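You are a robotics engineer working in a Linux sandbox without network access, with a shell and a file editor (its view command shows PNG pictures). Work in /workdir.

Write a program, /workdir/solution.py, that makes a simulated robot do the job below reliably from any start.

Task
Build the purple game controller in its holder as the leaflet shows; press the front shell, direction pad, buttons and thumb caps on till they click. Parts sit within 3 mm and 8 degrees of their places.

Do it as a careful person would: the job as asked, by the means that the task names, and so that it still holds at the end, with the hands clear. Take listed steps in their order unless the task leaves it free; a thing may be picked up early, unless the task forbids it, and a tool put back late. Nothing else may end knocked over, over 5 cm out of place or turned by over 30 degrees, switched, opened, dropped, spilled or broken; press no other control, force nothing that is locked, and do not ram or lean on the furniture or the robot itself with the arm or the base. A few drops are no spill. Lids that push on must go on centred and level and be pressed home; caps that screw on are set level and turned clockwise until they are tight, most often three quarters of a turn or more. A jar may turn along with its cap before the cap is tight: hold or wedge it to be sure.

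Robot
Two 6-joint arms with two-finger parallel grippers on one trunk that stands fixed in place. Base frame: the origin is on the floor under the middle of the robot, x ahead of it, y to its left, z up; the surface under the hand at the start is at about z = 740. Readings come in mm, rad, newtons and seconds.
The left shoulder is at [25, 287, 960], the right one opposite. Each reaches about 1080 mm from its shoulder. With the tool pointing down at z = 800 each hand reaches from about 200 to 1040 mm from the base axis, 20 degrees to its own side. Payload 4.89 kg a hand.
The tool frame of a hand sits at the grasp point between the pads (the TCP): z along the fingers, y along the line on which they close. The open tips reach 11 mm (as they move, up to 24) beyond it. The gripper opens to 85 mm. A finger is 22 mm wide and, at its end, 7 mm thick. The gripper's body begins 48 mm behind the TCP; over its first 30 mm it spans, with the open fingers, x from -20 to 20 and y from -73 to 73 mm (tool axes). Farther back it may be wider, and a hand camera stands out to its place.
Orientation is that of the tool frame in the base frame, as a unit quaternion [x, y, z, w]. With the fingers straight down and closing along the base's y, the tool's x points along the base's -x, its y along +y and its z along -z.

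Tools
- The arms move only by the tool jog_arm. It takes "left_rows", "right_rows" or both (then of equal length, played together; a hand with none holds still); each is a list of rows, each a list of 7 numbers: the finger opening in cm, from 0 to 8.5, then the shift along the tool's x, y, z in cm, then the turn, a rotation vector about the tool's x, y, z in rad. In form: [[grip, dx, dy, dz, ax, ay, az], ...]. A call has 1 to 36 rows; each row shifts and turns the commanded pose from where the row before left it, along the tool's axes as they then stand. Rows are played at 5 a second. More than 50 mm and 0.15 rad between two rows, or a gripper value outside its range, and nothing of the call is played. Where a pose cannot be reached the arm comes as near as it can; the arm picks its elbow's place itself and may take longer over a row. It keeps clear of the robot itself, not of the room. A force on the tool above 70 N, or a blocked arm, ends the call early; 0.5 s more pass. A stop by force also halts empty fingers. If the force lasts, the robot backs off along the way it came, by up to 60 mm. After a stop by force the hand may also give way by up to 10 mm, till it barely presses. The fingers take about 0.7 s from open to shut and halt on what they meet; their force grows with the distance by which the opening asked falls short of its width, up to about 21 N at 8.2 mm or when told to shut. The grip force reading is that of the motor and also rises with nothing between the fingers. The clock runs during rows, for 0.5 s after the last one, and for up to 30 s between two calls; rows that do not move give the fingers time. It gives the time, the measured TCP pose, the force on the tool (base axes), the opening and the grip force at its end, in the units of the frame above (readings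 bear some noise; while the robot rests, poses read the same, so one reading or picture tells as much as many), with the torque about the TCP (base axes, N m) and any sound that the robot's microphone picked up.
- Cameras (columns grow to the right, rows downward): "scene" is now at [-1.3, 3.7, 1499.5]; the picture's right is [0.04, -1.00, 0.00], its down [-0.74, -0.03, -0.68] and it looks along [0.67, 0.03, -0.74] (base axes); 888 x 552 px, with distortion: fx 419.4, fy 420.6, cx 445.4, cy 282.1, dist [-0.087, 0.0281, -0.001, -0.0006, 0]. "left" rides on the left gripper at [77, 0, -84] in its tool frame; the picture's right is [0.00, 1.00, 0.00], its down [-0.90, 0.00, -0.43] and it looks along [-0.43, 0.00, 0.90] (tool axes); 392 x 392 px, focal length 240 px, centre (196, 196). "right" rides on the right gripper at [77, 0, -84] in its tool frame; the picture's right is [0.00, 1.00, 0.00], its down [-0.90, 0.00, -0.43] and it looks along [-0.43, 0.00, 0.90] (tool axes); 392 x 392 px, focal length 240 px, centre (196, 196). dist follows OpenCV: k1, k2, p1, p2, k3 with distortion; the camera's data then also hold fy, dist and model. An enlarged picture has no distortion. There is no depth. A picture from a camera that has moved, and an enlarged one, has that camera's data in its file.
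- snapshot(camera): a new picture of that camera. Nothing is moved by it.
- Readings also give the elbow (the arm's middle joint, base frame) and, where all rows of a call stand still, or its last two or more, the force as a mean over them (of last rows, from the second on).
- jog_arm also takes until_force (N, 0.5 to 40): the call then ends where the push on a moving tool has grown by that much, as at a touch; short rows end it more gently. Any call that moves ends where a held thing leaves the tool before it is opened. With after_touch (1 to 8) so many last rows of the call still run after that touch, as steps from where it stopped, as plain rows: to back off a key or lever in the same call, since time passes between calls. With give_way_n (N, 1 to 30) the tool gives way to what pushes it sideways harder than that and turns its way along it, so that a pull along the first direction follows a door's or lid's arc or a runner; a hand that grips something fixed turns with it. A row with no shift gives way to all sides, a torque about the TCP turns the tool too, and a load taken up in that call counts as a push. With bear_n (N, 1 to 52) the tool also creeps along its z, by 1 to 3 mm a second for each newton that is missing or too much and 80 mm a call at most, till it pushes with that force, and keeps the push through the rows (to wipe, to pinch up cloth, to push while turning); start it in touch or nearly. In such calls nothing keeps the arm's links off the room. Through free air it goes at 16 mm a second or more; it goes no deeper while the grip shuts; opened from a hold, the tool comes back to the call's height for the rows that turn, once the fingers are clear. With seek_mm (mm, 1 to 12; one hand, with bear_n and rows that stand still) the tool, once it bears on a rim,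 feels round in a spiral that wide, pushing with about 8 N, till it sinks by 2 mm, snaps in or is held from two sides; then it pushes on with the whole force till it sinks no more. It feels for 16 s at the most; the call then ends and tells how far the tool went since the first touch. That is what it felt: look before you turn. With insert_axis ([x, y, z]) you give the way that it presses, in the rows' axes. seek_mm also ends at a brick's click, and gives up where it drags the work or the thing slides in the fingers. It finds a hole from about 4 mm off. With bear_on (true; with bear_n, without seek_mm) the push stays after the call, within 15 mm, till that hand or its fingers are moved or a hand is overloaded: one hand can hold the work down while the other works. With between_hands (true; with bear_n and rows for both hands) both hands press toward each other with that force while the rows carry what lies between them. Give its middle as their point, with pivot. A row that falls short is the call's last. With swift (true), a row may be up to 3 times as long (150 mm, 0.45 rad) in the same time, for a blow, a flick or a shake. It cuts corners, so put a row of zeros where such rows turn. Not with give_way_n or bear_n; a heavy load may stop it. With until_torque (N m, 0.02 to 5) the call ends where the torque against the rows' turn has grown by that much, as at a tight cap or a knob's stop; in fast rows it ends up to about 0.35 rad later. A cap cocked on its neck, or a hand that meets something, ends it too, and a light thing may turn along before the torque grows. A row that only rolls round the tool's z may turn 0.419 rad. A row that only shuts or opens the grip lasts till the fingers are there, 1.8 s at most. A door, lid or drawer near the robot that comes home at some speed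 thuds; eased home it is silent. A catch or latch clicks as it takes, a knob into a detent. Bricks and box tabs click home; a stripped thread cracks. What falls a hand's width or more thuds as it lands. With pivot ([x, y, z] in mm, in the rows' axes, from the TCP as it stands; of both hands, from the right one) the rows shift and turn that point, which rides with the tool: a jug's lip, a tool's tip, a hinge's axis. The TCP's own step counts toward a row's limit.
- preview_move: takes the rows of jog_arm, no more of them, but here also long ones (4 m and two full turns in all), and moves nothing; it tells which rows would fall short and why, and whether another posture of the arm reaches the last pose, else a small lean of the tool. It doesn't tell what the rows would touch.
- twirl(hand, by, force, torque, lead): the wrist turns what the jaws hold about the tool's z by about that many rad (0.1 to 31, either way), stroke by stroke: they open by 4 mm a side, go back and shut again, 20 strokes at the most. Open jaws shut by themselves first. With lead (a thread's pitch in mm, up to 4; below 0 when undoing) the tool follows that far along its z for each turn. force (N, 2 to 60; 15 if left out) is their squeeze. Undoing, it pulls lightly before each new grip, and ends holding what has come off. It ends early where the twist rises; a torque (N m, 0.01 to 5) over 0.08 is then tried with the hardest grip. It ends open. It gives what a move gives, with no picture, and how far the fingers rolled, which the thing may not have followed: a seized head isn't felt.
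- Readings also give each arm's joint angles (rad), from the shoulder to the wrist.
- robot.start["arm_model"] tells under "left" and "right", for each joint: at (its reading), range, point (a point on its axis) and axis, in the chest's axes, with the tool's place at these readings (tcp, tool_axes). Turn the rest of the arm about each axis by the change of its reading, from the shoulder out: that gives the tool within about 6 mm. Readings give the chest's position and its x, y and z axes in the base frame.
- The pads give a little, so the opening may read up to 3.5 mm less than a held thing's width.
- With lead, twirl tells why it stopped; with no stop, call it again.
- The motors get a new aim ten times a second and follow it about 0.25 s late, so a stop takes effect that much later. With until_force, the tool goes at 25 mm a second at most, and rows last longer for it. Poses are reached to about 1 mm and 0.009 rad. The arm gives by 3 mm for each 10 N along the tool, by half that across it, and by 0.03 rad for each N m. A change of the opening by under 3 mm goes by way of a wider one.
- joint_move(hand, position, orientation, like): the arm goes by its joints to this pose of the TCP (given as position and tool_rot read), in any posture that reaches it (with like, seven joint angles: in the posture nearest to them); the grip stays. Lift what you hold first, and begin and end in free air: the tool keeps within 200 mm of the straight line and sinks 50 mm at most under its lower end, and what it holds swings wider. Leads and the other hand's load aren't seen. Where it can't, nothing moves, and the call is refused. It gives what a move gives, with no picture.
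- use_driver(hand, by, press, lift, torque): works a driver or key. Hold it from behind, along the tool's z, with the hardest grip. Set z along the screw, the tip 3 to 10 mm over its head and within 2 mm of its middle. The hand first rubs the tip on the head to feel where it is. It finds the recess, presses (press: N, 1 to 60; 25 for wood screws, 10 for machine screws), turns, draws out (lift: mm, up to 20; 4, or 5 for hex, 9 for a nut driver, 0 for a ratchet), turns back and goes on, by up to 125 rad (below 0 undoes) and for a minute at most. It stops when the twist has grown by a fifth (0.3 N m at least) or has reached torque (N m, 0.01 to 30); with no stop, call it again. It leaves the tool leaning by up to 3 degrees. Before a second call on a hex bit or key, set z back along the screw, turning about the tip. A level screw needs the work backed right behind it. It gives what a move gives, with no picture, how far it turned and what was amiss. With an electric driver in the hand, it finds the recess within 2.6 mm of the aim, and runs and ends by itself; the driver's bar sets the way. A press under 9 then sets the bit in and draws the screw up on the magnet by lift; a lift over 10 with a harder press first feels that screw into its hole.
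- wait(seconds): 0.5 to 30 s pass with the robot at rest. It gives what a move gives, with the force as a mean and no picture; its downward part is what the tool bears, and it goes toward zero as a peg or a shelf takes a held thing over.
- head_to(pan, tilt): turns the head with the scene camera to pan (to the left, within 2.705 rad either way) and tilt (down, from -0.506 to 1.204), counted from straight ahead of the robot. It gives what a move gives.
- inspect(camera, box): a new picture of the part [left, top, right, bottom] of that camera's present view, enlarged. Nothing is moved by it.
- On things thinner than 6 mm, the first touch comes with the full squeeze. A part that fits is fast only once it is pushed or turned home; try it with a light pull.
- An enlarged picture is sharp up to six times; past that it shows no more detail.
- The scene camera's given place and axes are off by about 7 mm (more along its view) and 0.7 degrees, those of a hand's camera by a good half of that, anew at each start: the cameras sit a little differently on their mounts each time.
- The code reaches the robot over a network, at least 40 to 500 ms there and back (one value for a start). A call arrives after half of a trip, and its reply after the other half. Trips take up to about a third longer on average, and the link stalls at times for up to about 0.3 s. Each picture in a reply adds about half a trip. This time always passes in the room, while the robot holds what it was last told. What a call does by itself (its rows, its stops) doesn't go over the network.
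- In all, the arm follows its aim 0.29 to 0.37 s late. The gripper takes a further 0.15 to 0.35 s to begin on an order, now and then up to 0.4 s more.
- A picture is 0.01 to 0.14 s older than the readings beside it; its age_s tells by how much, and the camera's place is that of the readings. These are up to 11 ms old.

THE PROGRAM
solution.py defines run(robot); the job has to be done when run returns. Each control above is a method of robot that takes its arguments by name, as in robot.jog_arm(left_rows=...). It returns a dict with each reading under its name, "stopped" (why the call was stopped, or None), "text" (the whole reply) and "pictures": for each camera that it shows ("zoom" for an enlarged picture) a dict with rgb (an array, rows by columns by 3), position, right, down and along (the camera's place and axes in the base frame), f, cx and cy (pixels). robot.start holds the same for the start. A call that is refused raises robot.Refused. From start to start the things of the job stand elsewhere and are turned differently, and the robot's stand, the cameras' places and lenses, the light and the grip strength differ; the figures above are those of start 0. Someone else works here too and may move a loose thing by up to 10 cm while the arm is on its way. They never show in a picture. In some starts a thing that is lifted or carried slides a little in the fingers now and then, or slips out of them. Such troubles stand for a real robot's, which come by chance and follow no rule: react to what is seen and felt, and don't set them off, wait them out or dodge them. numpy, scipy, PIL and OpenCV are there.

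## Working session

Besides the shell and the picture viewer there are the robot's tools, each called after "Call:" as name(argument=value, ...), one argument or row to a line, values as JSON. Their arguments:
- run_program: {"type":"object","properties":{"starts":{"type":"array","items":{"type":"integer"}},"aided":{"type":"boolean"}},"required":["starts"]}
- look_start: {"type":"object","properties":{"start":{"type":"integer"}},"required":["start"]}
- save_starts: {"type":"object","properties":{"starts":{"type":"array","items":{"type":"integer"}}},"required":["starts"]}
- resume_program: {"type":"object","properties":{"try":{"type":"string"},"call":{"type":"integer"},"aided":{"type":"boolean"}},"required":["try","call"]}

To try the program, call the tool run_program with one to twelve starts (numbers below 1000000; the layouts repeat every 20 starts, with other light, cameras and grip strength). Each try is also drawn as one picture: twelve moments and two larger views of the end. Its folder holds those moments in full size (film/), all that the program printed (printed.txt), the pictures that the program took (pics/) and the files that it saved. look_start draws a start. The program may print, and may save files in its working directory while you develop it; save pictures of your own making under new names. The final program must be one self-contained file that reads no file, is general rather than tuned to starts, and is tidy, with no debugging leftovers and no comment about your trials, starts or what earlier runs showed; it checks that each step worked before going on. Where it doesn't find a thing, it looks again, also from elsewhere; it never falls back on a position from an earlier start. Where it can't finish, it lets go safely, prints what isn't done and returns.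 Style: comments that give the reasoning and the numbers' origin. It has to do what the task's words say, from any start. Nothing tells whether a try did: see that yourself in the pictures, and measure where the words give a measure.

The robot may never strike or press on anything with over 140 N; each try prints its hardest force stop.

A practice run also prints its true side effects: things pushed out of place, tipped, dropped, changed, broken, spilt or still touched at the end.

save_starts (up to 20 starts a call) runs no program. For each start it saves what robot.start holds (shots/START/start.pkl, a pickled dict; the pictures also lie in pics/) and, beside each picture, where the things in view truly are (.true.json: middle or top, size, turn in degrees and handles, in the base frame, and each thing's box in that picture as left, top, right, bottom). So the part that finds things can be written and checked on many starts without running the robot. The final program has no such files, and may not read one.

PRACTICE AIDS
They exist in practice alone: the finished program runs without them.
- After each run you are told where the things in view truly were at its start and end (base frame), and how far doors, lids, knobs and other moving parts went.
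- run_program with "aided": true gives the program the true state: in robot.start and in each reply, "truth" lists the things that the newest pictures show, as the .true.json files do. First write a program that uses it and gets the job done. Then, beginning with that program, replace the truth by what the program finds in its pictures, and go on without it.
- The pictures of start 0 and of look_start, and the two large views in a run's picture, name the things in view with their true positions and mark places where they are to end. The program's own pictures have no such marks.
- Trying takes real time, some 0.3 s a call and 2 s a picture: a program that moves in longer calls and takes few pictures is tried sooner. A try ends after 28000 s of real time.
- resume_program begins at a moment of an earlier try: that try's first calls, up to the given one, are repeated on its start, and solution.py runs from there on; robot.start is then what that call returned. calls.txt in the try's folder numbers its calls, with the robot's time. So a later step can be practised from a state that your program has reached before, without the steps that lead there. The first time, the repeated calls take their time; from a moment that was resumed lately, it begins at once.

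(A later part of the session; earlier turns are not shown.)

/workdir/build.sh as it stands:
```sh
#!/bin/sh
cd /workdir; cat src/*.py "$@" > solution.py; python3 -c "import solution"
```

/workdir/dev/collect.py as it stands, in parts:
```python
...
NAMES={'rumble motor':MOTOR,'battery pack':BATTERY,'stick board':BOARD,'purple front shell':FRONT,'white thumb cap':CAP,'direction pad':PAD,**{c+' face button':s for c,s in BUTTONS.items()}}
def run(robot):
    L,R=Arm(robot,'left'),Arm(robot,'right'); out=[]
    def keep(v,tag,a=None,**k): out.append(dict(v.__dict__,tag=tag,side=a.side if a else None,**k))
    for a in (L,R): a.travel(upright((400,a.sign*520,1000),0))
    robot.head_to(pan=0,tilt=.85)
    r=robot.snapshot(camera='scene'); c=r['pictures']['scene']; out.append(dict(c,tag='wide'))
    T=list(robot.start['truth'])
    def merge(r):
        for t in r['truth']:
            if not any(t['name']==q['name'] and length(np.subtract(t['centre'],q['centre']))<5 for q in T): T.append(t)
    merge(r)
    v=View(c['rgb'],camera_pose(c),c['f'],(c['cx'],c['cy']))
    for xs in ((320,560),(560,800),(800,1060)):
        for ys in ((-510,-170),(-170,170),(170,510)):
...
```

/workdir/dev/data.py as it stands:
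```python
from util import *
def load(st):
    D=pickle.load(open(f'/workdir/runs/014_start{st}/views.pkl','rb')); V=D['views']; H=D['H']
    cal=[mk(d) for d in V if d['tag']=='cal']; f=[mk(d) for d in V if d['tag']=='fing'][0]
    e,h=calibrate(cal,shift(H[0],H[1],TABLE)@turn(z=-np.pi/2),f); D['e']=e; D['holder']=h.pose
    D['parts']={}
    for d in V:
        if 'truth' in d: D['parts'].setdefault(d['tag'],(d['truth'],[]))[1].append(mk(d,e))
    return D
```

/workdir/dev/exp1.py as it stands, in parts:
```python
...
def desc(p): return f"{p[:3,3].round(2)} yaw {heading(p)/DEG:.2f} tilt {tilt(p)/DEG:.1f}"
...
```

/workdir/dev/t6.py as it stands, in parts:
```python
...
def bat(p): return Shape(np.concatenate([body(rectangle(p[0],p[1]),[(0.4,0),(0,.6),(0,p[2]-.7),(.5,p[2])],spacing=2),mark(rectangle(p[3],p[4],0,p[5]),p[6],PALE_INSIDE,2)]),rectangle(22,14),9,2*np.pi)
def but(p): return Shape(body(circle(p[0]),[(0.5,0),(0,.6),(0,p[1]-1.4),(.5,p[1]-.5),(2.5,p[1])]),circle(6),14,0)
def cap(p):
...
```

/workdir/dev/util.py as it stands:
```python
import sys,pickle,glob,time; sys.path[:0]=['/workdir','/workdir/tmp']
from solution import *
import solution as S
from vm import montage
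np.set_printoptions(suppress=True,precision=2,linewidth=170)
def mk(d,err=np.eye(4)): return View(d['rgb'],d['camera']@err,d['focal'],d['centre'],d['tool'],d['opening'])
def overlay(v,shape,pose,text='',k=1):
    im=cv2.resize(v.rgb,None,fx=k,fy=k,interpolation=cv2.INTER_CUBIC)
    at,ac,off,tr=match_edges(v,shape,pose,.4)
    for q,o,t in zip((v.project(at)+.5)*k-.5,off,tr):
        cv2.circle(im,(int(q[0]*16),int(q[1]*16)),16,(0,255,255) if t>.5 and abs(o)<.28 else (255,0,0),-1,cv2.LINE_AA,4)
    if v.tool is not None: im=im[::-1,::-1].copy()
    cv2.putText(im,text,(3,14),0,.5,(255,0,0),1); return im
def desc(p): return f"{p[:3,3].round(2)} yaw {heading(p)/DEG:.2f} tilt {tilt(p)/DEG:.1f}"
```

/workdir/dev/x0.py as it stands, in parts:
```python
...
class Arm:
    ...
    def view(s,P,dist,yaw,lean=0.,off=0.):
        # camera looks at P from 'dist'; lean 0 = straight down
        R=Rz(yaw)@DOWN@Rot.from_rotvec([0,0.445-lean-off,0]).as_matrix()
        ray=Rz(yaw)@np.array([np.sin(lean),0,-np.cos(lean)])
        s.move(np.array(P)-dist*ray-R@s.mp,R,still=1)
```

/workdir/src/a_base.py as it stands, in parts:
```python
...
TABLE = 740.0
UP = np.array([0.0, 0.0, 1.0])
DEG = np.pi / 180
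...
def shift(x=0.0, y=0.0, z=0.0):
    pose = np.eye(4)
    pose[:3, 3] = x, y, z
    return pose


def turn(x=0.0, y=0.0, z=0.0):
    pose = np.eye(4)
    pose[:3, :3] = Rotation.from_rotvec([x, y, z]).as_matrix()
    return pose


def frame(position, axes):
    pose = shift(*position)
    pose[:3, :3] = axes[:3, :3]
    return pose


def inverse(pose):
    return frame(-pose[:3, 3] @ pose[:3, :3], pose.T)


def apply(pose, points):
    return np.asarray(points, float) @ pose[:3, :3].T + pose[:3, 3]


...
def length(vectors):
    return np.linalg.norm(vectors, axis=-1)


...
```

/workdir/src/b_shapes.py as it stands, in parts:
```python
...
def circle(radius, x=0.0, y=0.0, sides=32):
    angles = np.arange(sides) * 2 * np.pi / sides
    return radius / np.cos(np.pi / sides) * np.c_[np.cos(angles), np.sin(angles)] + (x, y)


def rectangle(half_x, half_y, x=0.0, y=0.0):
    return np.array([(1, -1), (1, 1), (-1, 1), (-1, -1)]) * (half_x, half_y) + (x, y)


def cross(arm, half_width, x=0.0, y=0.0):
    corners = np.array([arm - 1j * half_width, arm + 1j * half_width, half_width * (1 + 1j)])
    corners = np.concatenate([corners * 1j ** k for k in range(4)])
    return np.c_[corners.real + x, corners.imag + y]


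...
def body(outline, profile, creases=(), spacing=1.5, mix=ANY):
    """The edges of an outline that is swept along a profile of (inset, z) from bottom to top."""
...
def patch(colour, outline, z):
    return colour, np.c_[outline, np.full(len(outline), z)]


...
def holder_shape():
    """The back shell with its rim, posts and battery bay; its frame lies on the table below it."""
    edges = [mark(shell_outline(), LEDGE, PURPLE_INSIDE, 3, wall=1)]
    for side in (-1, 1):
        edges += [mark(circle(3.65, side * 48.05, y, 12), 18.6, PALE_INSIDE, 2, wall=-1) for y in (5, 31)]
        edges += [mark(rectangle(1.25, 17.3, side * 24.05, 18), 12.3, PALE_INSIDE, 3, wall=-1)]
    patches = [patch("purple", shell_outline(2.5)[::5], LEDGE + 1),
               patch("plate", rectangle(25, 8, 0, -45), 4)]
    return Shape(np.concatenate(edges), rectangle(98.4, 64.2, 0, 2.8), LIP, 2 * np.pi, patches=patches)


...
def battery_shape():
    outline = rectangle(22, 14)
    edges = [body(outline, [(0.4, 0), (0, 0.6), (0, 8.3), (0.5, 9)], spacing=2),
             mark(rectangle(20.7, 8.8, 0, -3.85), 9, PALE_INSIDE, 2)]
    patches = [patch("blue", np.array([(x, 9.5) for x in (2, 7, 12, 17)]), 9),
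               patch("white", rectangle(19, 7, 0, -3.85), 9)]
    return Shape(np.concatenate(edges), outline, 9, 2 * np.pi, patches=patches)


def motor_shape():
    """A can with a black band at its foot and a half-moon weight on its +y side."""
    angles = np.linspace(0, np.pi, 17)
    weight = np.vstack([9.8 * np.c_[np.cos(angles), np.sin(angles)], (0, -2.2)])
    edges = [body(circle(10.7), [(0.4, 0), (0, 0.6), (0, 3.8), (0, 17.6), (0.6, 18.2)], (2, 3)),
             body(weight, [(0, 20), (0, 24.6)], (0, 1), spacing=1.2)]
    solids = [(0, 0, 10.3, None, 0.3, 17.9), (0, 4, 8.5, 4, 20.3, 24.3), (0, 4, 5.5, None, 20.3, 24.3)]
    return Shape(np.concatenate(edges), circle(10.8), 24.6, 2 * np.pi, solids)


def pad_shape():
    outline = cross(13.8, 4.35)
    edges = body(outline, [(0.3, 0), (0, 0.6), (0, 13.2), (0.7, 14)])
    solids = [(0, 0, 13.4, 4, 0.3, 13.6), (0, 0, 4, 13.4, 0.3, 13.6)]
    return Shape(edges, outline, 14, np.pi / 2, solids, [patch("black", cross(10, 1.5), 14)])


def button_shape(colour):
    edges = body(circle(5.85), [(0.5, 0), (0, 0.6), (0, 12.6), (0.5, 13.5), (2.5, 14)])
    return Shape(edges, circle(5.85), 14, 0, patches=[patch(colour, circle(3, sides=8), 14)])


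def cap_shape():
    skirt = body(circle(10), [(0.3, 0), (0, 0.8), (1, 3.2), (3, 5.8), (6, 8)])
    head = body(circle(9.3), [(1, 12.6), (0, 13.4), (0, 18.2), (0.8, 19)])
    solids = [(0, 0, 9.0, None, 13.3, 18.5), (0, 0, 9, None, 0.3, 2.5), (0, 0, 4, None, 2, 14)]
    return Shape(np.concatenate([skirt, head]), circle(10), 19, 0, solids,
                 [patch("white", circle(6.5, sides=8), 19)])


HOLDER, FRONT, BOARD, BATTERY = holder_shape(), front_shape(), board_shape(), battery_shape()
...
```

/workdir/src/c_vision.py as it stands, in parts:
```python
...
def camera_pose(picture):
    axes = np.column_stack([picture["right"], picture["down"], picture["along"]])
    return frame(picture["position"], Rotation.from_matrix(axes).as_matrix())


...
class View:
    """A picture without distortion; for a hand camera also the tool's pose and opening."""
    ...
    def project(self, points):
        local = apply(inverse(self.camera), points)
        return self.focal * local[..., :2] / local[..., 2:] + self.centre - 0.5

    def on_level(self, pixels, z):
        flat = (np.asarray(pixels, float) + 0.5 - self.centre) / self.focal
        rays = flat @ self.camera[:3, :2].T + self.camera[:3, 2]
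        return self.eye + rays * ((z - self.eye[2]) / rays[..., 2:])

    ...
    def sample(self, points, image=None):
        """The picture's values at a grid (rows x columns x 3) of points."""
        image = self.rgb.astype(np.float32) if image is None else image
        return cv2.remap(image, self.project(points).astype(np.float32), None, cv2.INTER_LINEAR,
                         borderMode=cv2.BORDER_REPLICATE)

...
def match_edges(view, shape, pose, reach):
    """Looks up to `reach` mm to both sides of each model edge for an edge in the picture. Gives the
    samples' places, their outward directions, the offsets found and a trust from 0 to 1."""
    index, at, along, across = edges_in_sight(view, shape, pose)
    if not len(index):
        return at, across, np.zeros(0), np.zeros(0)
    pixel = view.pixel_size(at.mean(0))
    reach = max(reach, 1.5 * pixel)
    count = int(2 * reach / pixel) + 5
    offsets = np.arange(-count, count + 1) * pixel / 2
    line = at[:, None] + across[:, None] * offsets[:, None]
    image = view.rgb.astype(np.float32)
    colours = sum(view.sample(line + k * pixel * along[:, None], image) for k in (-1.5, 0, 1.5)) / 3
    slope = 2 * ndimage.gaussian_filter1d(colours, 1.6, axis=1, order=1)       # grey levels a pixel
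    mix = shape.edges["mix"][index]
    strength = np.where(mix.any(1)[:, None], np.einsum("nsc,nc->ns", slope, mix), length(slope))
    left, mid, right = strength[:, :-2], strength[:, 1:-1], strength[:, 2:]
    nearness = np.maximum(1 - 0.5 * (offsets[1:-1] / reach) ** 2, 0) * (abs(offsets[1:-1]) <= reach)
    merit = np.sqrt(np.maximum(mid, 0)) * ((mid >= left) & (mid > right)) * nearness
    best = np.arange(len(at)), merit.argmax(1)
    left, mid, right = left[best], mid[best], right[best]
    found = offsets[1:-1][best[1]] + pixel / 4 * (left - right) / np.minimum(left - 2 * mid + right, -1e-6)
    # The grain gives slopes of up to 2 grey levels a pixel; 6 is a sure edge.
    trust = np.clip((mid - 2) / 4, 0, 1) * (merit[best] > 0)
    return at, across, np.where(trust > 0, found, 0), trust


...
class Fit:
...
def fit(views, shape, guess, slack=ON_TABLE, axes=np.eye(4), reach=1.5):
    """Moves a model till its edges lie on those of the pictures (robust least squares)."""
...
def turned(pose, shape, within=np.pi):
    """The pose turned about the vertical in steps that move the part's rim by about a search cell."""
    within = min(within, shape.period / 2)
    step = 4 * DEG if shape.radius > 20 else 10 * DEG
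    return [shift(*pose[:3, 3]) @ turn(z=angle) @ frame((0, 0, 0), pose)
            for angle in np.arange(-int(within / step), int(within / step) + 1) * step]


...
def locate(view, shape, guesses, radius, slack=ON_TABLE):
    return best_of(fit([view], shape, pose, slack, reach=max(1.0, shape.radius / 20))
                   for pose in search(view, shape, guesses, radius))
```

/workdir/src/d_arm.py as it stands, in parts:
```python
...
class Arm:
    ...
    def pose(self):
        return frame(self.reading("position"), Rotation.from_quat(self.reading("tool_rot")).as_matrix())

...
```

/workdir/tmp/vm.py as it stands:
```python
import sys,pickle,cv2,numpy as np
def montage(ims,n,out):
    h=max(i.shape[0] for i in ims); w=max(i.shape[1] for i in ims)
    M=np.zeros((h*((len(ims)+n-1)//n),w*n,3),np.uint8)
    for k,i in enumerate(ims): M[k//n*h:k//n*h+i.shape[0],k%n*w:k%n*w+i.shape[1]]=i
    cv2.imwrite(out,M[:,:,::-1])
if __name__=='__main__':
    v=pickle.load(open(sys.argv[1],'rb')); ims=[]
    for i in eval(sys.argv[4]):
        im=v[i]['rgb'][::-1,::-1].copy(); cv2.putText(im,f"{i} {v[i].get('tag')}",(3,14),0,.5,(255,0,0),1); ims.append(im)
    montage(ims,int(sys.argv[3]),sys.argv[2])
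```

View /workdir/tmp/m.png

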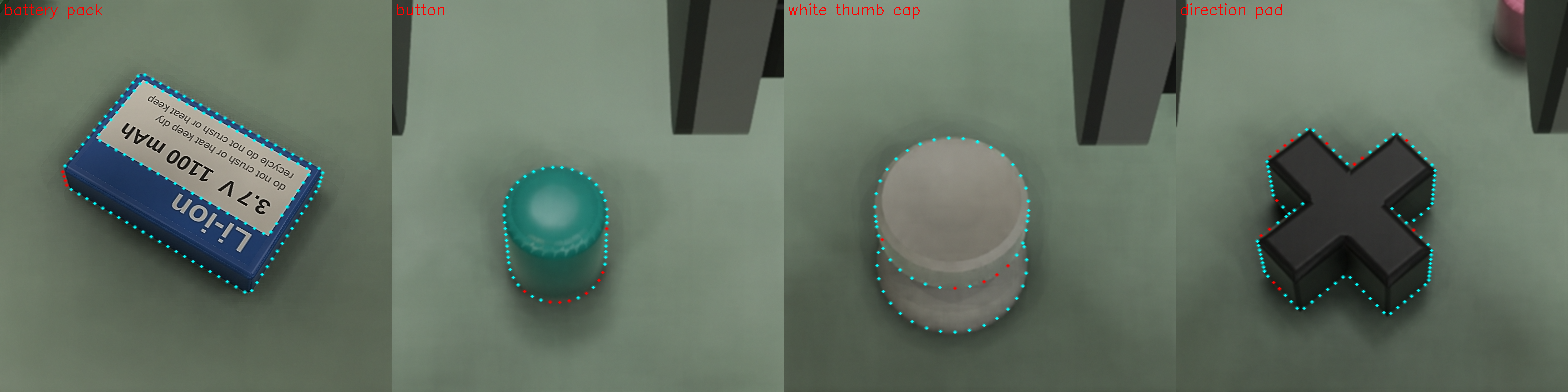

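```bash
cd /workdir && python3 - <<'E'
s=open('src/b_shapes.py').read()
s=s.replace('''outline = rectangle(22, 14)''','outline = rectangle(21.95, 13.95)').replace('(0, 8.3), (0.5, 9)]','(0, 8.1), (0.5, 8.8)]').replace('rectangle(20.7, 8.8, 0, -3.85)','rectangle(20.1, 8.4, 0, -3.6)').replace('rectangle(19, 7, 0, -3.85)','rectangle(18.5, 7, 0, -3.6)')
s=s.replace('body(circle(5.85), [(0.5, 0), (0, 0.6), (0, 12.6), (0.5, 13.5), (2.5, 14)])','body(circle(5.9), [(0.5, 0), (0, 0.6), (0, 12.8), (0.5, 13.7), (2.5, 14.2)])').replace('circle(5.85)','circle(6)')
s=s.replace('body(circle(10), [','body(circle(10.15), [').replace('body(circle(9.3), [(1, 12.6), (0, 13.4), (0, 18.2), (0.8, 19)])','body(circle(9.5), [(1, 12.6), (0, 13.4), (0, 17.7), (0.8, 18.5)])').replace('13.3, 18.5), (0, 0, 9,','13.3, 18.0), (0, 0, 9,')
s=s.replace('cross(13.8, 4.35)','cross(13.9, 4.35)').replace('(0, 13.2), (0.7, 14)])','(0, 13.1), (0.7, 13.9)])').replace('0.3, 13.6)','0.3, 13.5)')
open('src/b_shapes.py','w').write(s)
E
./build.sh dev/collect.py
cat > dev/t7.py <<'E'
from util import *
ims=[]
for st in (23,28,29,31,33,38):
    D=pickle.load(open(f'/workdir/runs/014_start{st}/views.pkl','rb'))
    tiles=[View(c['rgb'],camera_pose(c),c['f'],(c['cx'],c['cy'])) for c in D['views'] if c['tag']=='tile']
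    rows=[];k=0
    for xs in ((320,560),(560,800),(800,1060)):
        r=[]
        for ys in ((-510,-170),(-170,170),(170,510)):
            g=np.stack(np.meshgrid(np.arange(*xs),np.arange(*ys),[740.],indexing='ij'),-1)[:,:,0]; r.append(tiles[k].sample(g)); k+=1
        rows.append(np.hstack(r))
    ims.append(cv2.resize(np.vstack(rows)[::-1,::-1].astype(np.uint8),None,fx=.75,fy=.75,interpolation=cv2.INTER_AREA))
print([(t.rgb.shape,round(t.focal)) for t in tiles])
montage(ims,2,'/workdir/tmp/m.png')
E
cd dev && python3 t7.py
```

```text
[((549, 888, 3), 1704), ((549, 888, 3), 1927), ((549, 888, 3), 1709), ((549, 888, 3), 2093), ((549, 888, 3), 2314), ((549, 888, 3), 2098), ((549, 888, 3), 2459), ((549, 888, 3), 2692), ((549, 888, 3), 2465)]
```

View /workdir/tmp/m.png

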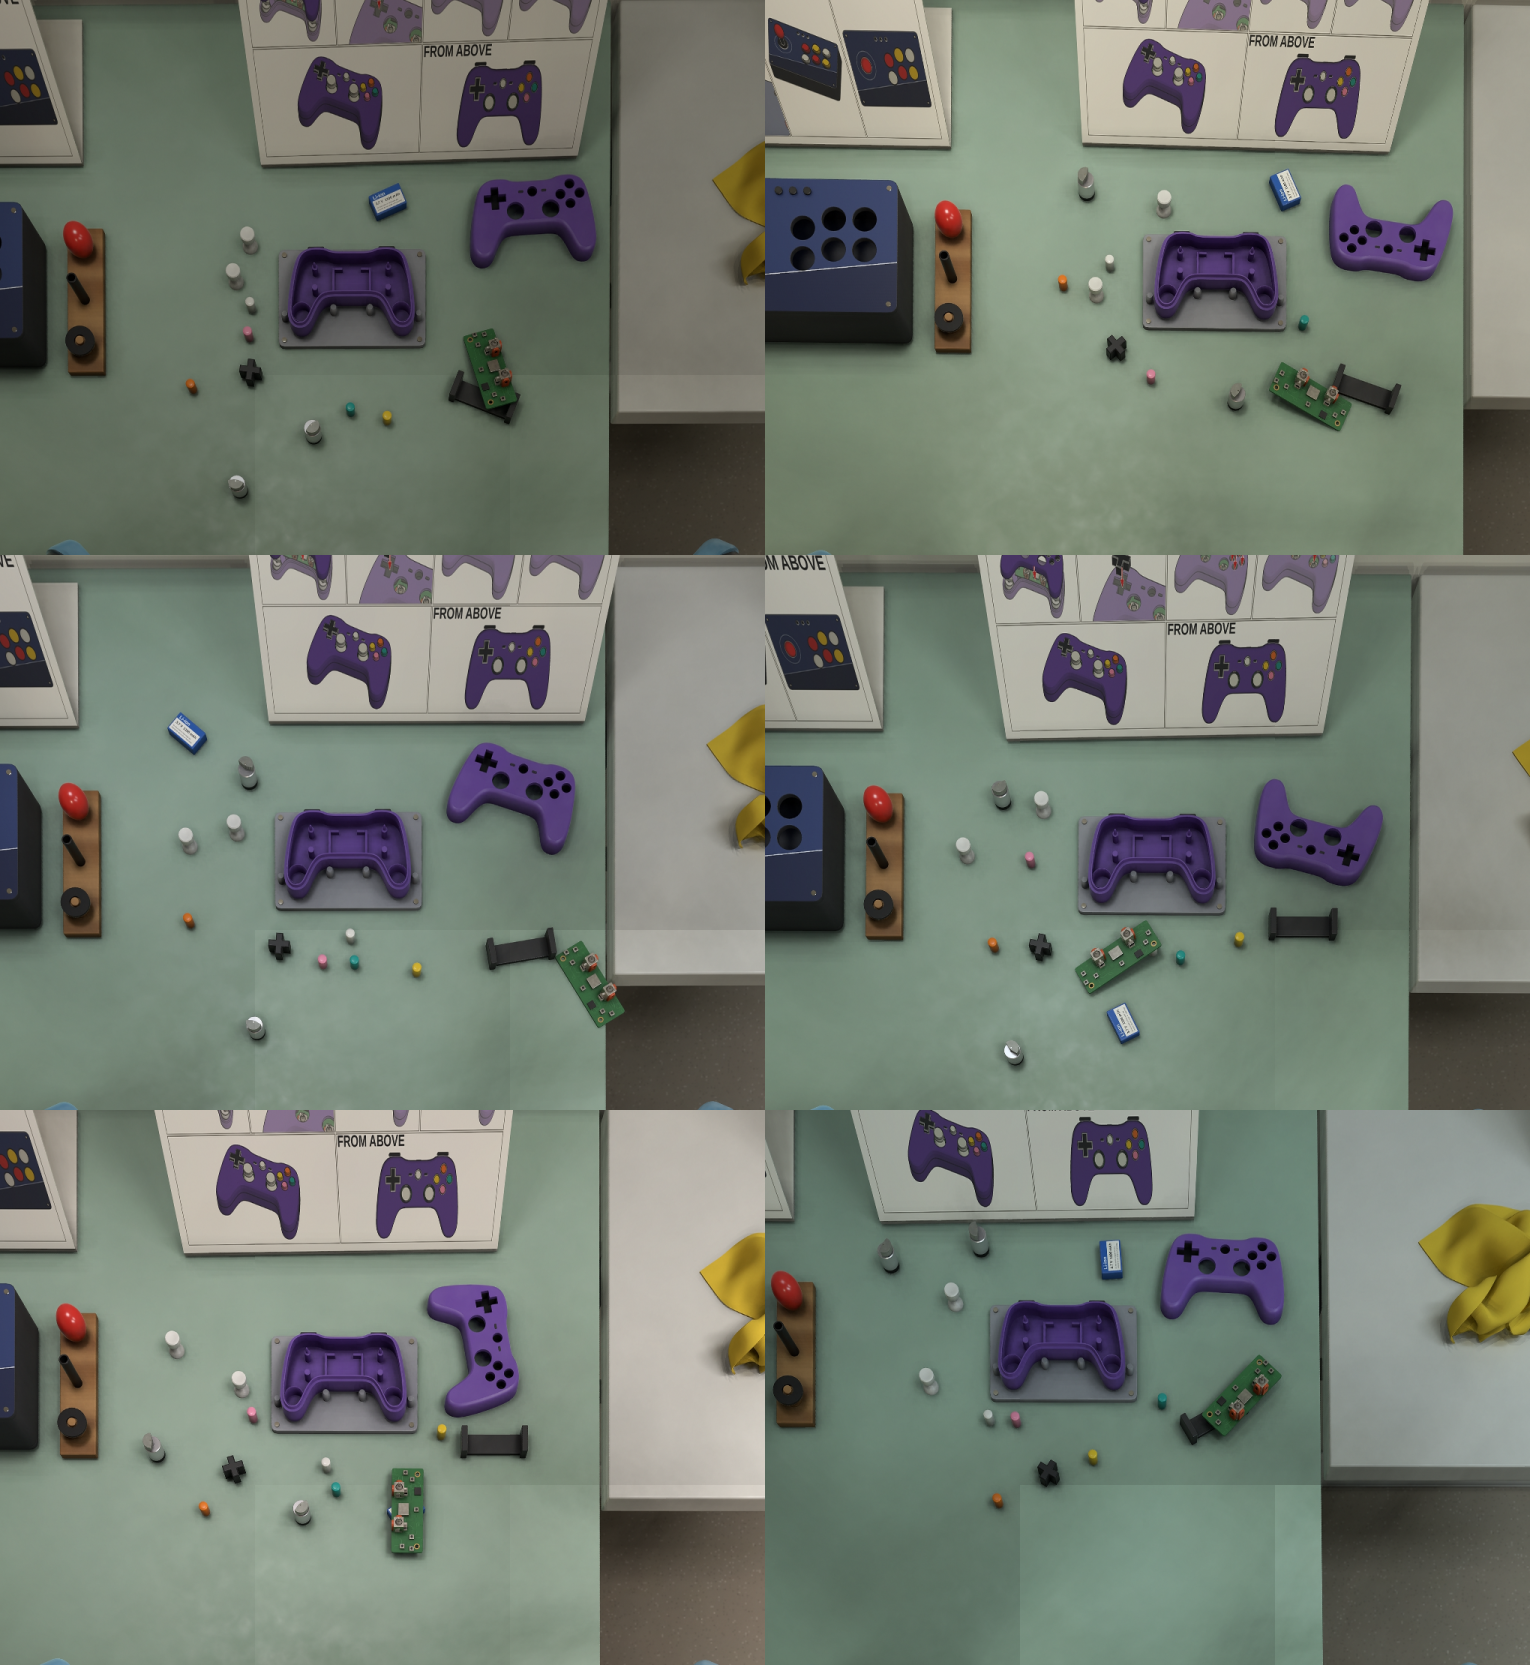

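```bash
cd /workdir && cat > dev/t8.py <<'E'
from util import *
def stitch(tiles,cell=.5,far=1060,near=320,left=510):
    eye=tiles[0].eye
    v=View(None,frame(eye,np.array([[0,-1,0],[-1,0,0],[0,0,-1.]])),(eye[2]-TABLE)/cell,((left-eye[1])/cell,(far-eye[0])/cell))
    size=(int(2*left/cell),int((far-near)/cell)); total=0
    q=np.c_[rectangle(100,100,700,0),[TABLE]*4]
    for t in tiles:
        w=np.minimum(ndimage.distance_transform_cdt(np.pad(np.ones(np.array(t.rgb.shape[:2])-2),1)),40)[...,None]
        M=cv2.getPerspectiveTransform(t.project(q).astype('f4'),v.project(q).astype('f4'))
        total=total+cv2.warpPerspective(np.dstack([t.rgb*w,w]).astype('f4'),M,size)
    v.rgb=(total[...,:3]/np.maximum(total[...,3:],1e-3)); return v
def chroma(c): c=np.log(np.asarray(c,float)+8); return np.stack([c[...,0]-c[...,1],c[...,2]-c[...,1],c.mean(-1)],-1)
if __name__=='__main__':
  res={}
  for st in (23,28,29,31,33,38):
    D=pickle.load(open(f'/workdir/runs/014_start{st}/views.pkl','rb'))
    v=stitch([View(c['rgb'],camera_pose(c),c['f'],(c['cx'],c['cy'])) for c in D['views'] if c['tag']=='tile'])
    tab=np.median(chroma(v.rgb[700:1400:5,500:1500:5]).reshape(-1,3),0); print(st,tab,end=' ')
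    for t in D['truth']:
        s=NAMES.get(t['name'])
        if s is None: continue
        P=shift(*t['centre'][:2],TABLE)@turn(z=t['yaw']*DEG); f=locate(v,s,turned(P,s,10*DEG),25)
        print(t['name'][:8],round(f.support,2),end='; ')
        for c,pts in s.patches or [('motor',np.array([[0,4,24.],[0,-6,18],[4,4,24]]))]:
            res.setdefault(c,[]).append(np.median(chroma(v.sample(apply(f.pose,pts)[None])[0]),0)-tab)
    print()
  for c,r in res.items(): r=np.array(r); print(c,np.median(r,0),r.min(0),r.max(0))
E
cd dev && python3 t8.py
```

```text
23 [-0.11 -0.14  4.67] rumble m 0.88; rumble m 0.87; battery  0.97; stick bo 0.54; purple f 0.93; white th 0.78; white th 0.7; directio 0.93; orange f 1.0; teal fac 1.0; pink fac 0.83; yellow f 0.94; white fa 0.7; 
28 [-0.11 -0.15  4.94] rumble m 0.72; rumble m 0.83; battery  0.77; stick bo 0.55; purple f 0.53; white th 0.82; white th 0.76; directio 0.65; orange f 0.75; teal fac 0.71; pink fac 0.67; white fa 0.73; 
29 [-0.13 -0.09  4.92] rumble m 0.85; rumble m 0.86; battery  0.95; stick bo 0.95; purple f 0.94; white th 0.72; white th 0.71; directio 0.93; orange f 1.0; teal fac 1.0; pink fac 0.9; yellow f 0.85; white fa 0.64; 
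31 [-0.14 -0.11  4.88] rumble m 0.81; rumble m 0.87; battery  0.99; stick bo 0.43; purple f 1.0; white th 0.69; white th 0.79; directio 0.93; orange f 1.0; teal fac 1.0; pink fac 0.88; yellow f 0.92; white fa 0.63; 
33 [-0.1  -0.1   5.03] rumble m 0.87; rumble m 0.9; stick bo 0.96; purple f 0.76; white th 0.77; white th 0.82; directio 0.88; orange f 1.0; teal fac 1.0; pink fac 0.73; yellow f 0.69; white fa 0.73; battery  0.37; 
38 [-0.19 -0.11  4.81] rumble m 0.83; rumble m 0.82; battery  0.8; stick bo 0.94; purple f 0.73; white th 0.74; white th 0.7; directio 0.95; orange f 0.9; teal fac 0.92; pink fac 0.94; yellow f 0.77; white fa 0.94; 
motor [ 0.11  0.05 -0.05] [ 0.1   0.04 -0.24] [0.14 0.06 0.22]
blue [-0.45  0.67 -0.4 ] [-0.47 -0.13 -0.6 ] [-0.04  0.69 -0.26]
white [0.12 0.08 0.39] [-0.12 -0.14 -0.28] [0.59 0.29 0.48]
green [-0.38 -0.33 -0.62] [-0.47 -0.38 -0.7 ] [-0.32 -0.26 -0.45]
purple [ 0.4   0.7  -0.32] [ 0.37  0.68 -0.41] [ 0.41  0.72 -0.26]
black [ 0.11  0.11 -0.72] [ 0.11  0.1  -0.97] [ 0.13  0.12 -0.63]
orange [ 0.69 -0.76 -0.27] [ 0.67 -0.82 -0.31] [ 0.72 -0.72 -0.23]
teal [-0.93  0.05 -0.32] [-0.95  0.05 -0.38] [-0.9   0.06 -0.27]
pink [0.55 0.27 0.2 ] [0.55 0.26 0.14] [0.59 0.28 0.24]
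yellow [ 0.27 -1.05 -0.12] [ 0.27 -1.09 -0.15] [ 0.28 -1.02 -0.03]
```

```bash
cd /workdir && cat > src/f_survey.py <<'E'
# --------------------------------------------------------------------- the table from the head camera

NEAR, FAR, LEFT = 320, 1060, 510         # the stretch of the table that the arms can work on
# Each colour as log(red / green), log(blue / green) and log(brightness), less those of the table
# top around it. That takes out the cast of the light and of the camera.
COLOURS = {"table": (0, 0, -0.1), "grey": (0.11, 0.06, -0.1), "white": (0.12, 0.08, 0.35),
           "black": (0.11, 0.11, -0.75), "blue": (-0.45, 0.67, -0.4), "green": (-0.38, -0.33, -0.6),
           "purple": (0.4, 0.7, -0.35), "orange": (0.69, -0.76, -0.27), "teal": (-0.93, 0.05, -0.32),
           "pink": (0.55, 0.27, 0.2), "yellow": (0.27, -1.05, -0.12), "wood": (0.5, -0.35, -0.3),
           "red": (1.3, 0.05, -0.6)}


def photograph_table(robot):
    """Nine enlarged pictures that cover the table at about half a millimetre a pixel."""
    def view_of(picture):
        return View(picture["rgb"], camera_pose(picture), picture["f"], (picture["cx"], picture["cy"]))

    wide, tiles = view_of(robot.snapshot(camera="scene")["pictures"]["scene"]), []
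    xs, ys = np.linspace(NEAR, FAR, 4), np.linspace(-LEFT, LEFT, 4)
    for i, j in itertools.product(range(3), range(3)):
        corners = wide.project(list(itertools.product(xs[i:i + 2], ys[j:j + 2], [TABLE])))
        box = [int(edge) for edge in (*corners.min(0) - 4, *corners.max(0) + 4)]
        tiles.append(view_of(robot.inspect(camera="scene", box=box)["pictures"]["zoom"]))
    return tiles


def stitch(tiles):
    """One picture from the same eye whose plane is the table top, at two pixels a millimetre."""
    eye = tiles[0].eye
    plan = View(None, frame(eye, np.array([[0, -1, 0], [-1, 0, 0], [0, 0, -1]])),
                2 * (eye[2] - TABLE), (2 * (LEFT - eye[1]), 2 * (FAR - eye[0])))
    square, total = np.c_[rectangle(100, 100, 700), [TABLE] * 4], 0
    for tile in tiles:               # their exposures differ, so they are faded into each other
        weight = np.minimum(ndimage.distance_transform_cdt(np.pad(np.ones(tile.rgb.shape[:2])[2:, 2:], 1)), 40)
        mapping = cv2.getPerspectiveTransform(*(np.float32(view.project(square)) for view in (tile, plan)))
        total += cv2.warpPerspective(np.float32(np.dstack([tile.rgb * weight[..., None], weight])),
                                     mapping, (4 * LEFT, 2 * (FAR - NEAR)))
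    return replace(plan, rgb=total[..., :3] / np.maximum(total[..., 3:], 1e-3))


def blur(image, sigma):
    return cv2.GaussianBlur(np.float32(image), (0, 0), sigma)


class Survey:
    """Maps of the table with cells of 1 mm: the colour of each cell and whether it is bare."""

    def __init__(self, tiles, correction=np.eye(4)):
        self.view = stitch([replace(tile, camera=correction @ tile.camera) for tile in tiles])
        logs = np.log(cv2.resize(self.view.rgb, None, fx=0.5, fy=0.5, interpolation=cv2.INTER_AREA) + 8)
        tones = blur(logs @ np.array([[1, -1, 0], [0, -1, 1], [1 / 3] * 3]).T, 0.7)
        # The table top fills most of the middle of the map. Its local tone is the mean over 12 cm.
        tones -= np.median(tones[200:, 200:-200], axis=(0, 1))
        plain = np.float32(length(tones[..., :2]) < 0.08)[..., None]
        tones -= cv2.blur(tones * plain, (120, 120)) / (cv2.blur(plain, (120, 120))[..., None] + 0.01)
        self.colours = np.argmin([length((tones - tone) * (1, 1, 0.3)) for tone in COLOURS.values()], axis=0)
        edges = np.hypot(*np.gradient(tones[..., 2])) > 0.045
        things = ndimage.binary_dilation(ndimage.binary_opening(edges | (length(tones[..., :2]) > 0.09)))
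        regions = ndimage.label(ndimage.binary_opening(~things, iterations=2))[0]
        self.bare = regions == np.bincount(regions[regions > 0]).argmax()

    def cells(self, points):
        columns, rows = np.round(self.view.project(points) / 2).astype(int).T
        return np.clip(rows, 0, self.bare.shape[0] - 1), np.clip(columns, 0, self.bare.shape[1] - 1)

    def coloured(self, names):
        return np.isin(self.colours, [list(COLOURS).index(name) for name in names.split()]) & ~self.bare

    def silhouette(self, shape, pose, margin):
        mask = np.zeros(self.bare.shape, np.uint8)
        for z in np.linspace(0, shape.height, 8):
            rows, columns = self.cells(apply(pose, np.c_[shape.outline, np.full(len(shape.outline), z)]))
            cv2.fillPoly(mask, [np.int32(np.c_[columns, rows])], 1)
            cv2.polylines(mask, [np.int32(np.c_[columns, rows])], True, 1, 2 * margin + 1)
        return mask > 0

    def erase(self, shape, pose):
        """Takes a part off the map, with the 6 mm of shade round it."""
        self.bare |= self.silhouette(shape, pose, 6)

    def room(self, points):
        """How far the table is bare round the feet of these points; below 0 within a thing."""
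        outside, inside = (cv2.distanceTransform(np.uint8(mask), cv2.DIST_L2, 5)
                           for mask in (self.bare, ~self.bare))
        feet = np.reshape(points, (-1, 3)) * (1, 1, 0) + TABLE * UP
        return (outside - inside)[self.cells(feet)].reshape(np.shape(points)[:-1])

    def spots(self, shape, count, allowed=True, z=TABLE):
        """The places where a blob of the part's colour and size stands out most."""
        mask, size = self.coloured(shape.patches[0][0]) & allowed, min(0.7 * shape.radius, 25)
        score = blur(mask, size) - blur(mask, 2 * size)
        rows, columns = np.nonzero((score == ndimage.maximum_filter(score, int(3 * size))) & (score > 0.06))
        best = np.argsort(-score[rows, columns])[:count]
        return self.view.on_level(2 * np.c_[columns[best], rows[best]], z + shape.height / 2) - shape.middle

    def likeness(self, shape, pose):
        """The share of the part's colour patches that the map bears out."""
        return np.mean([self.coloured(names)[self.cells(apply(pose, points))].mean()
                        for names, points in shape.patches])

    def find(self, shape, allowed=True):
        """Fits of a part that stands upright on the table, the best first. Drawings on a leaflet
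        and things on other furniture have no bare table next to them."""
        spots, fits = self.spots(shape, 30, allowed), []
        for spot in spots[self.room(spots) > -0.7 * shape.radius - 10][:8]:
            one = locate(self.view, shape, turned(shift(*spot), shape), 8 + 0.6 * shape.radius)
            fits.append(Fit(one.pose, one.support * self.likeness(shape, one.pose)))
        return sorted(fits, key=lambda one: -one.support)


E
python3 - <<'E'
s=open('src/b_shapes.py').read()
s=s.replace('patch("plate", rectangle(25, 8, 0, -45), 4)','patch("grey black", rectangle(25, 8, 0, -45), 5)')
s=s.replace("circle(10.8), 24.6, 2 * np.pi, solids)","circle(10.8), 24.6, 2 * np.pi, solids,\n                 [patch(\"grey black table\", circle(5, sides=8), 8)])")
open('src/b_shapes.py','w').write(s)
s=open('src/c_vision.py').read()
s=s.replace("self.rgb.astype(np.float32)","np.asarray(self.rgb, np.float32)").replace("view.rgb.astype(np.float32)","np.asarray(view.rgb, np.float32)")
open('src/c_vision.py','w').write(s)
E
./build.sh dev/collect.py
cat > dev/t9.py <<'E'
from util import *
ims=[]
for st in (23,28,29,31,33,38):
    D=pickle.load(open(f'/workdir/runs/014_start{st}/views.pkl','rb')); t0=time.time()
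    sv=Survey([View(c['rgb'],camera_pose(c),c['f'],(c['cx'],c['cy'])) for c in D['views'] if c['tag']=='tile'])
    im=cv2.resize(sv.view.rgb,None,fx=.5,fy=.5,interpolation=cv2.INTER_AREA).astype('u1'); im[sv.bare]=255; ims.append(im[100:,100:900]); print(st,round(time.time()-t0,1))
    for n,s in [('holder',HOLDER),*NAMES.items()]:
        t0=time.time(); fs=sv.find(s); T=[t['centre'] for t in D['truth'] if t['name']==n] or [D['H']]
        print('  ',n[:10],round(time.time()-t0,1),' '.join(f"{f.support:.2f}{'*' if min(length(f.pose[:2,3]-np.array(t)[:2]) for t in T)<25 else ''}" for f in fs[:4]),end=' |')
    print()
montage(ims[:6],2,'/workdir/tmp/m.png'); cv2.imwrite('/workdir/tmp/m.png',cv2.resize(cv2.imread('/workdir/tmp/m.png'),None,fx=.7,fy=.7,interpolation=cv2.INTER_AREA))
E
cd dev && python3 t9.py
```

```text
23 1.0
   holder 1.4 0.78* 0.78* 0.18 0.18 |   rumble mot 0.8 0.88* 0.87* 0.48 0.45 |   battery pa 0.3 0.97* |   stick boar 0.4 0.50* |   purple fro 0.9 0.93* 0.93* 0.15 0.13 |   white thum 0.2 0.78* 0.70* 0.38 0.37 |   direction  0.4 0.93* 0.32 0.22 0.21 |   white face 0.1 0.71* 0.50 0.46 0.43 |   yellow fac 0.0 0.82* |   pink face  0.0 0.83* |   teal face  0.0 0.88* |   orange fac 0.0 0.75* |
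28 0.9
   holder 1.3 0.48 0.48 0.10 0.10 |   rumble mot 0.7 0.82* 0.59 0.49 0.47 |   battery pa 0.3 0.58 |   stick boar 0.4 0.55* |   purple fro 0.9 0.41 0.41 0.15 0.15 |   white thum 0.2 0.83* 0.76* 0.36 0.35 |   direction  0.4 0.66* 0.30 0.29 0.24 |   white face 0.1 0.74* 0.55 0.53 0.49 |   yellow fac 0.0  |   pink face  0.0 0.77* |   teal face  0.0 0.73* |   orange fac 0.0 0.66* |
29 0.9
   holder 1.3 0.78* 0.78* 0.17 0.17 |   rumble mot 0.7 0.88* 0.55 0.54* 0.47 |   battery pa 0.3 0.95* |   stick boar 0.4 0.95* |   purple fro 0.9 0.94* 0.94* 0.17 0.15 |   white thum 0.2 0.73* 0.70* 0.38 0.37 |   direction  0.4 0.93* 0.33 0.29 0.26 |   white face 0.1 0.63* 0.55 0.55 0.50 |   yellow fac 0.0 0.85* |   pink face  0.0 0.85* |   teal face  0.0 0.88* |   orange fac 0.0 0.75* |
31 0.9
   holder 1.2 0.96* 0.96* 0.20 0.04 |   rumble mot 0.7 0.57* 0.51 0.51 0.49 |   battery pa 0.2 0.99* |   stick boar 0.3 0.43* |   purple fro 0.7 1.00* 0.21 0.16 |   white thum 0.2 0.78* 0.66* 0.43 0.34 |   direction  0.4 0.93* 0.35 0.33 0.24 |   white face 0.1 0.57 0.51 0.45 0.43 |   yellow fac 0.0 0.88* |   pink face  0.0 0.88* |   teal face  0.0 0.88* |   orange fac 0.0 0.75* |
33 0.8
   holder 1.3 0.65* 0.65* 0.24 0.24 |   rumble mot 0.7 0.90* 0.87* 0.59 0.53 |   battery pa 0.1  |   stick boar 0.4 0.96* |   purple fro 1.0 0.77* 0.76* 0.19 0.15 |   white thum 0.2 0.79* 0.77* 0.50 0.36 |   direction  0.4 0.88* 0.35 0.35 0.23 |   white face 0.1 0.72* 0.55 0.55 0.46 |   yellow fac 0.0 0.71* |   pink face  0.0 0.75* |   teal face  0.0 1.00* |   orange fac 0.0 0.75* |
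38 0.9
   holder 1.2 0.78* 0.78* 0.19 0.19 |   rumble mot 0.7 0.41 0.41* 0.38 0.32 |   battery pa 0.3 0.80* |   stick boar 0.3 0.93* |   purple fro 0.9 0.73* 0.73* 0.10 0.07 |   white thum 0.2 0.74* 0.71* 0.59 0.36 |   direction  0.4 0.95* 0.43 0.22 0.18 |   white face 0.1 0.62* 0.55 0.51 0.50 |   yellow fac 0.0 0.79* |   pink face  0.0 0.92* |   teal face  0.0 0.90* |   orange fac 0.1 0.67* 0.00 0.00 |
```

View /workdir/tmp/m.png

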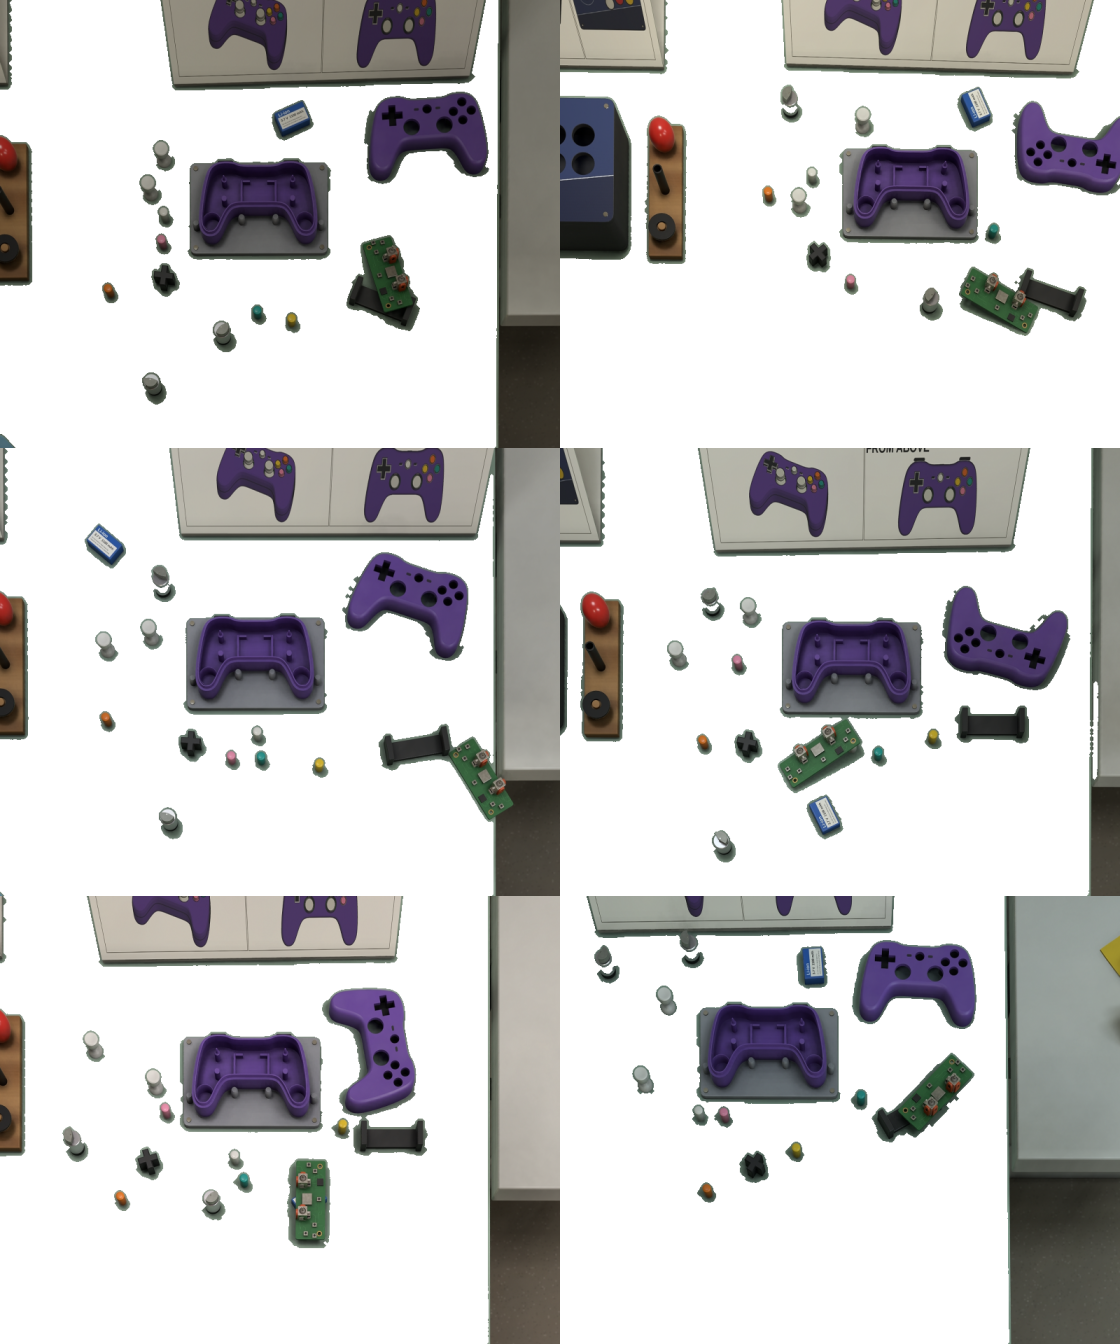

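```bash
cd /workdir && python3 - <<'E'
s=open('src/f_survey.py').read()
s=s.replace('''        things = ndimage.binary_dilation(ndimage.binary_opening(edges | (length(tones[..., :2]) > 0.09)))
        regions = ndimage.label(ndimage.binary_opening(~things, iterations=2))[0]
''','''        things = ndimage.binary_opening(edges | (length(tones[..., :2]) > 0.09))
        # A motor's side mirrors the table: only gaps over 9 mm count as bare.
        gaps = cv2.morphologyEx(np.uint8(~things), cv2.MORPH_OPEN,
                                cv2.getStructuringElement(cv2.MORPH_ELLIPSE, (9, 9)))
        regions = ndimage.label(gaps)[0]
''')
a=s.index('    def likeness'); 
s=s[:a]+'''    def likeness(self, shape, pose):
        """From 0 to 1: has the map the part's colours there, and bare table all round it?"""
        colours = np.mean([self.coloured(names)[self.cells(apply(pose, points))].mean()
                           for names, points in shape.patches])
        ring = self.silhouette(shape, pose, 7) & ~self.silhouette(shape, pose, 4)
        return np.sqrt(colours) * (1 + self.bare[ring].mean()) / 2

    def find(self, shape, allowed=True):
        """Fits of a part that stands upright on the table, the best first. Drawings on a leaflet
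        and things on other furniture have no bare table next to them."""
        spots, fits = self.spots(shape, 80, allowed), []
        for spot in spots[self.room(spots) > -0.7 * shape.radius - 10][:14]:
            one = locate(self.view, shape, turned(shift(*spot), shape), 10 + 0.6 * shape.radius)
            fits.append(Fit(one.pose, one.support * self.likeness(shape, one.pose)))
        return sorted(fits, key=lambda one: -one.support)


'''
open('src/f_survey.py','w').write(s)
s=open('src/b_shapes.py').read()
s=s.replace('"grey black table"','"grey black white table"')
open('src/b_shapes.py','w').write(s)
E
./build.sh dev/collect.py
cat > dev/t9.py <<'E'
from data import *
ims=[]
for st in (23,28,29,31,33,38):
    D=load(st); t0=time.time()
    tiles=[View(c['rgb'],camera_pose(c),c['f'],(c['cx'],c['cy'])) for c in D['views'] if c['tag']=='tile']
    sv=Survey(tiles); h=sv.find(HOLDER)[0]
    h2=fit([sv.view],HOLDER,h.pose,np.array([20,20,10,.008,.008,.1]),reach=3)
    print(st,round(h.support,2),round(h2.support,2),h.pose[:3,3]-D['holder'][:3,3],desc(h2.pose))
    sv=Survey(tiles,D['holder']@inverse(h2.pose)); allowed=~sv.silhouette(HOLDER,D['holder'],0)
    for n,s in NAMES.items():
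        fs=sv.find(s,allowed); T=[t['centre'] for t in D['truth'] if t['name']==n] or [D['H']]
        e=lambda f:min(length(f.pose[:2,3]-np.array(t)[:2]) for t in T)
        print('  ',n[:10],' '.join(f"{f.support:.2f}{'(%d)'%e(f) if e(f)<25 else ''}" for f in fs[:3]),end=' |')
    print()
E
cd dev && python3 t9.py
```

```text
23 0.78 0.96 [  9.41 -10.73   0.12] [660.5   40.14 734.54] yaw -90.00 tilt 0.3
   rumble mot 0.80(1) 0.79(1) 0.48 |   battery pa 1.00(0) |   stick boar 0.42(7) |   purple fro 0.82(0) 0.82(0) |   white thum 0.80(0) 0.74(0) 0.47 |   direction  0.90(0) 0.27 0.24 |   white face 0.73(0) 0.41 0.40 |   yellow fac 0.87(1) |   pink face  0.83(0) |   teal face  0.92(0) |   orange fac 0.86(1) 0.00 |
28 0.5 0.96 [-21.1   12.82   0.  ] [697.19 -92.21 717.46] yaw -90.33 tilt 0.5
   rumble mot 0.74(1) 0.69(0) 0.54 |   battery pa 0.96(0) |   stick boar 0.53(6) |   purple fro 0.99(0) 0.99(0) |   white thum 0.89(0) 0.79(1) 0.46 |   direction  0.95(1) 0.31 0.20 |   white face 0.78(0) 0.46 0.40 |   yellow fac  |   pink face  0.93(0) |   teal face  0.96(1) |   orange fac 0.94(0) |
29 0.78 0.96 [-0.28 -5.53 -0.01] [650.27  45.07 734.84] yaw -89.92 tilt 0.2
   rumble mot 0.84(1) 0.83(1) 0.77(0) |   battery pa 0.99(1) |   stick boar 0.77(1) |   purple fro 0.93(0) 0.93(0) |   white thum 0.75(1) 0.73(1) 0.45 |   direction  0.91(0) 0.25 0.25 |   white face 0.62(0) 0.41 0.39 |   yellow fac 0.83(1) |   pink face  0.85(0) |   teal face  0.92(0) |   orange fac 0.87(0) |
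31 0.96 0.96 [-6.43 -6.22 -0.2 ] [641.95  -6.36 737.45] yaw -90.38 tilt 0.1
   rumble mot 0.88(0) 0.88(0) 0.69(0) |   battery pa 1.00(0) |   stick boar 0.44(4) |   purple fro 0.93(1) 0.93(1) |   white thum 0.75(0) 0.67(0) 0.38 |   direction  0.90(0) 0.24 0.23 |   white face 0.43 0.37 0.35 |   yellow fac 0.88(0) |   pink face  0.88(0) |   teal face  0.92(0) |   orange fac 0.87(0) |
33 0.65 0.96 [-9.08 -0.49  0.14] [695.86  50.61 730.97] yaw -90.19 tilt 0.1
   rumble mot 0.85(1) 0.84(1) 0.52 |   battery pa  |   stick boar 0.76(6) |   purple fro 0.90(1) 0.90(1) |   white thum 0.78(0) 0.72(0) 0.43 |   direction  0.87(0) 0.33 0.27 |   white face 0.74(0) 0.47 0.44 |   yellow fac 0.71(0) |   pink face  0.81(0) |   teal face  0.89(1) |   orange fac 0.86(1) |
38 0.76 0.94 [-17.34  11.01   0.15] [733.94 111.52 734.64] yaw -89.98 tilt 0.3
   rumble mot 0.64(1) 0.51 0.48 |   battery pa 0.77(2) |   stick boar 0.85(13) |   purple fro 0.92(2) 0.92(2) |   white thum 0.80(1) 0.77(0) 0.43 |   direction  0.87(2) 0.33 0.16 |   white face 0.62(1) 0.44 0.41 |   yellow fac 0.84(1) |   pink face  0.89(1) |   teal face  0.98(1) |   orange fac 0.77(1) 0.00 0.00 |
```

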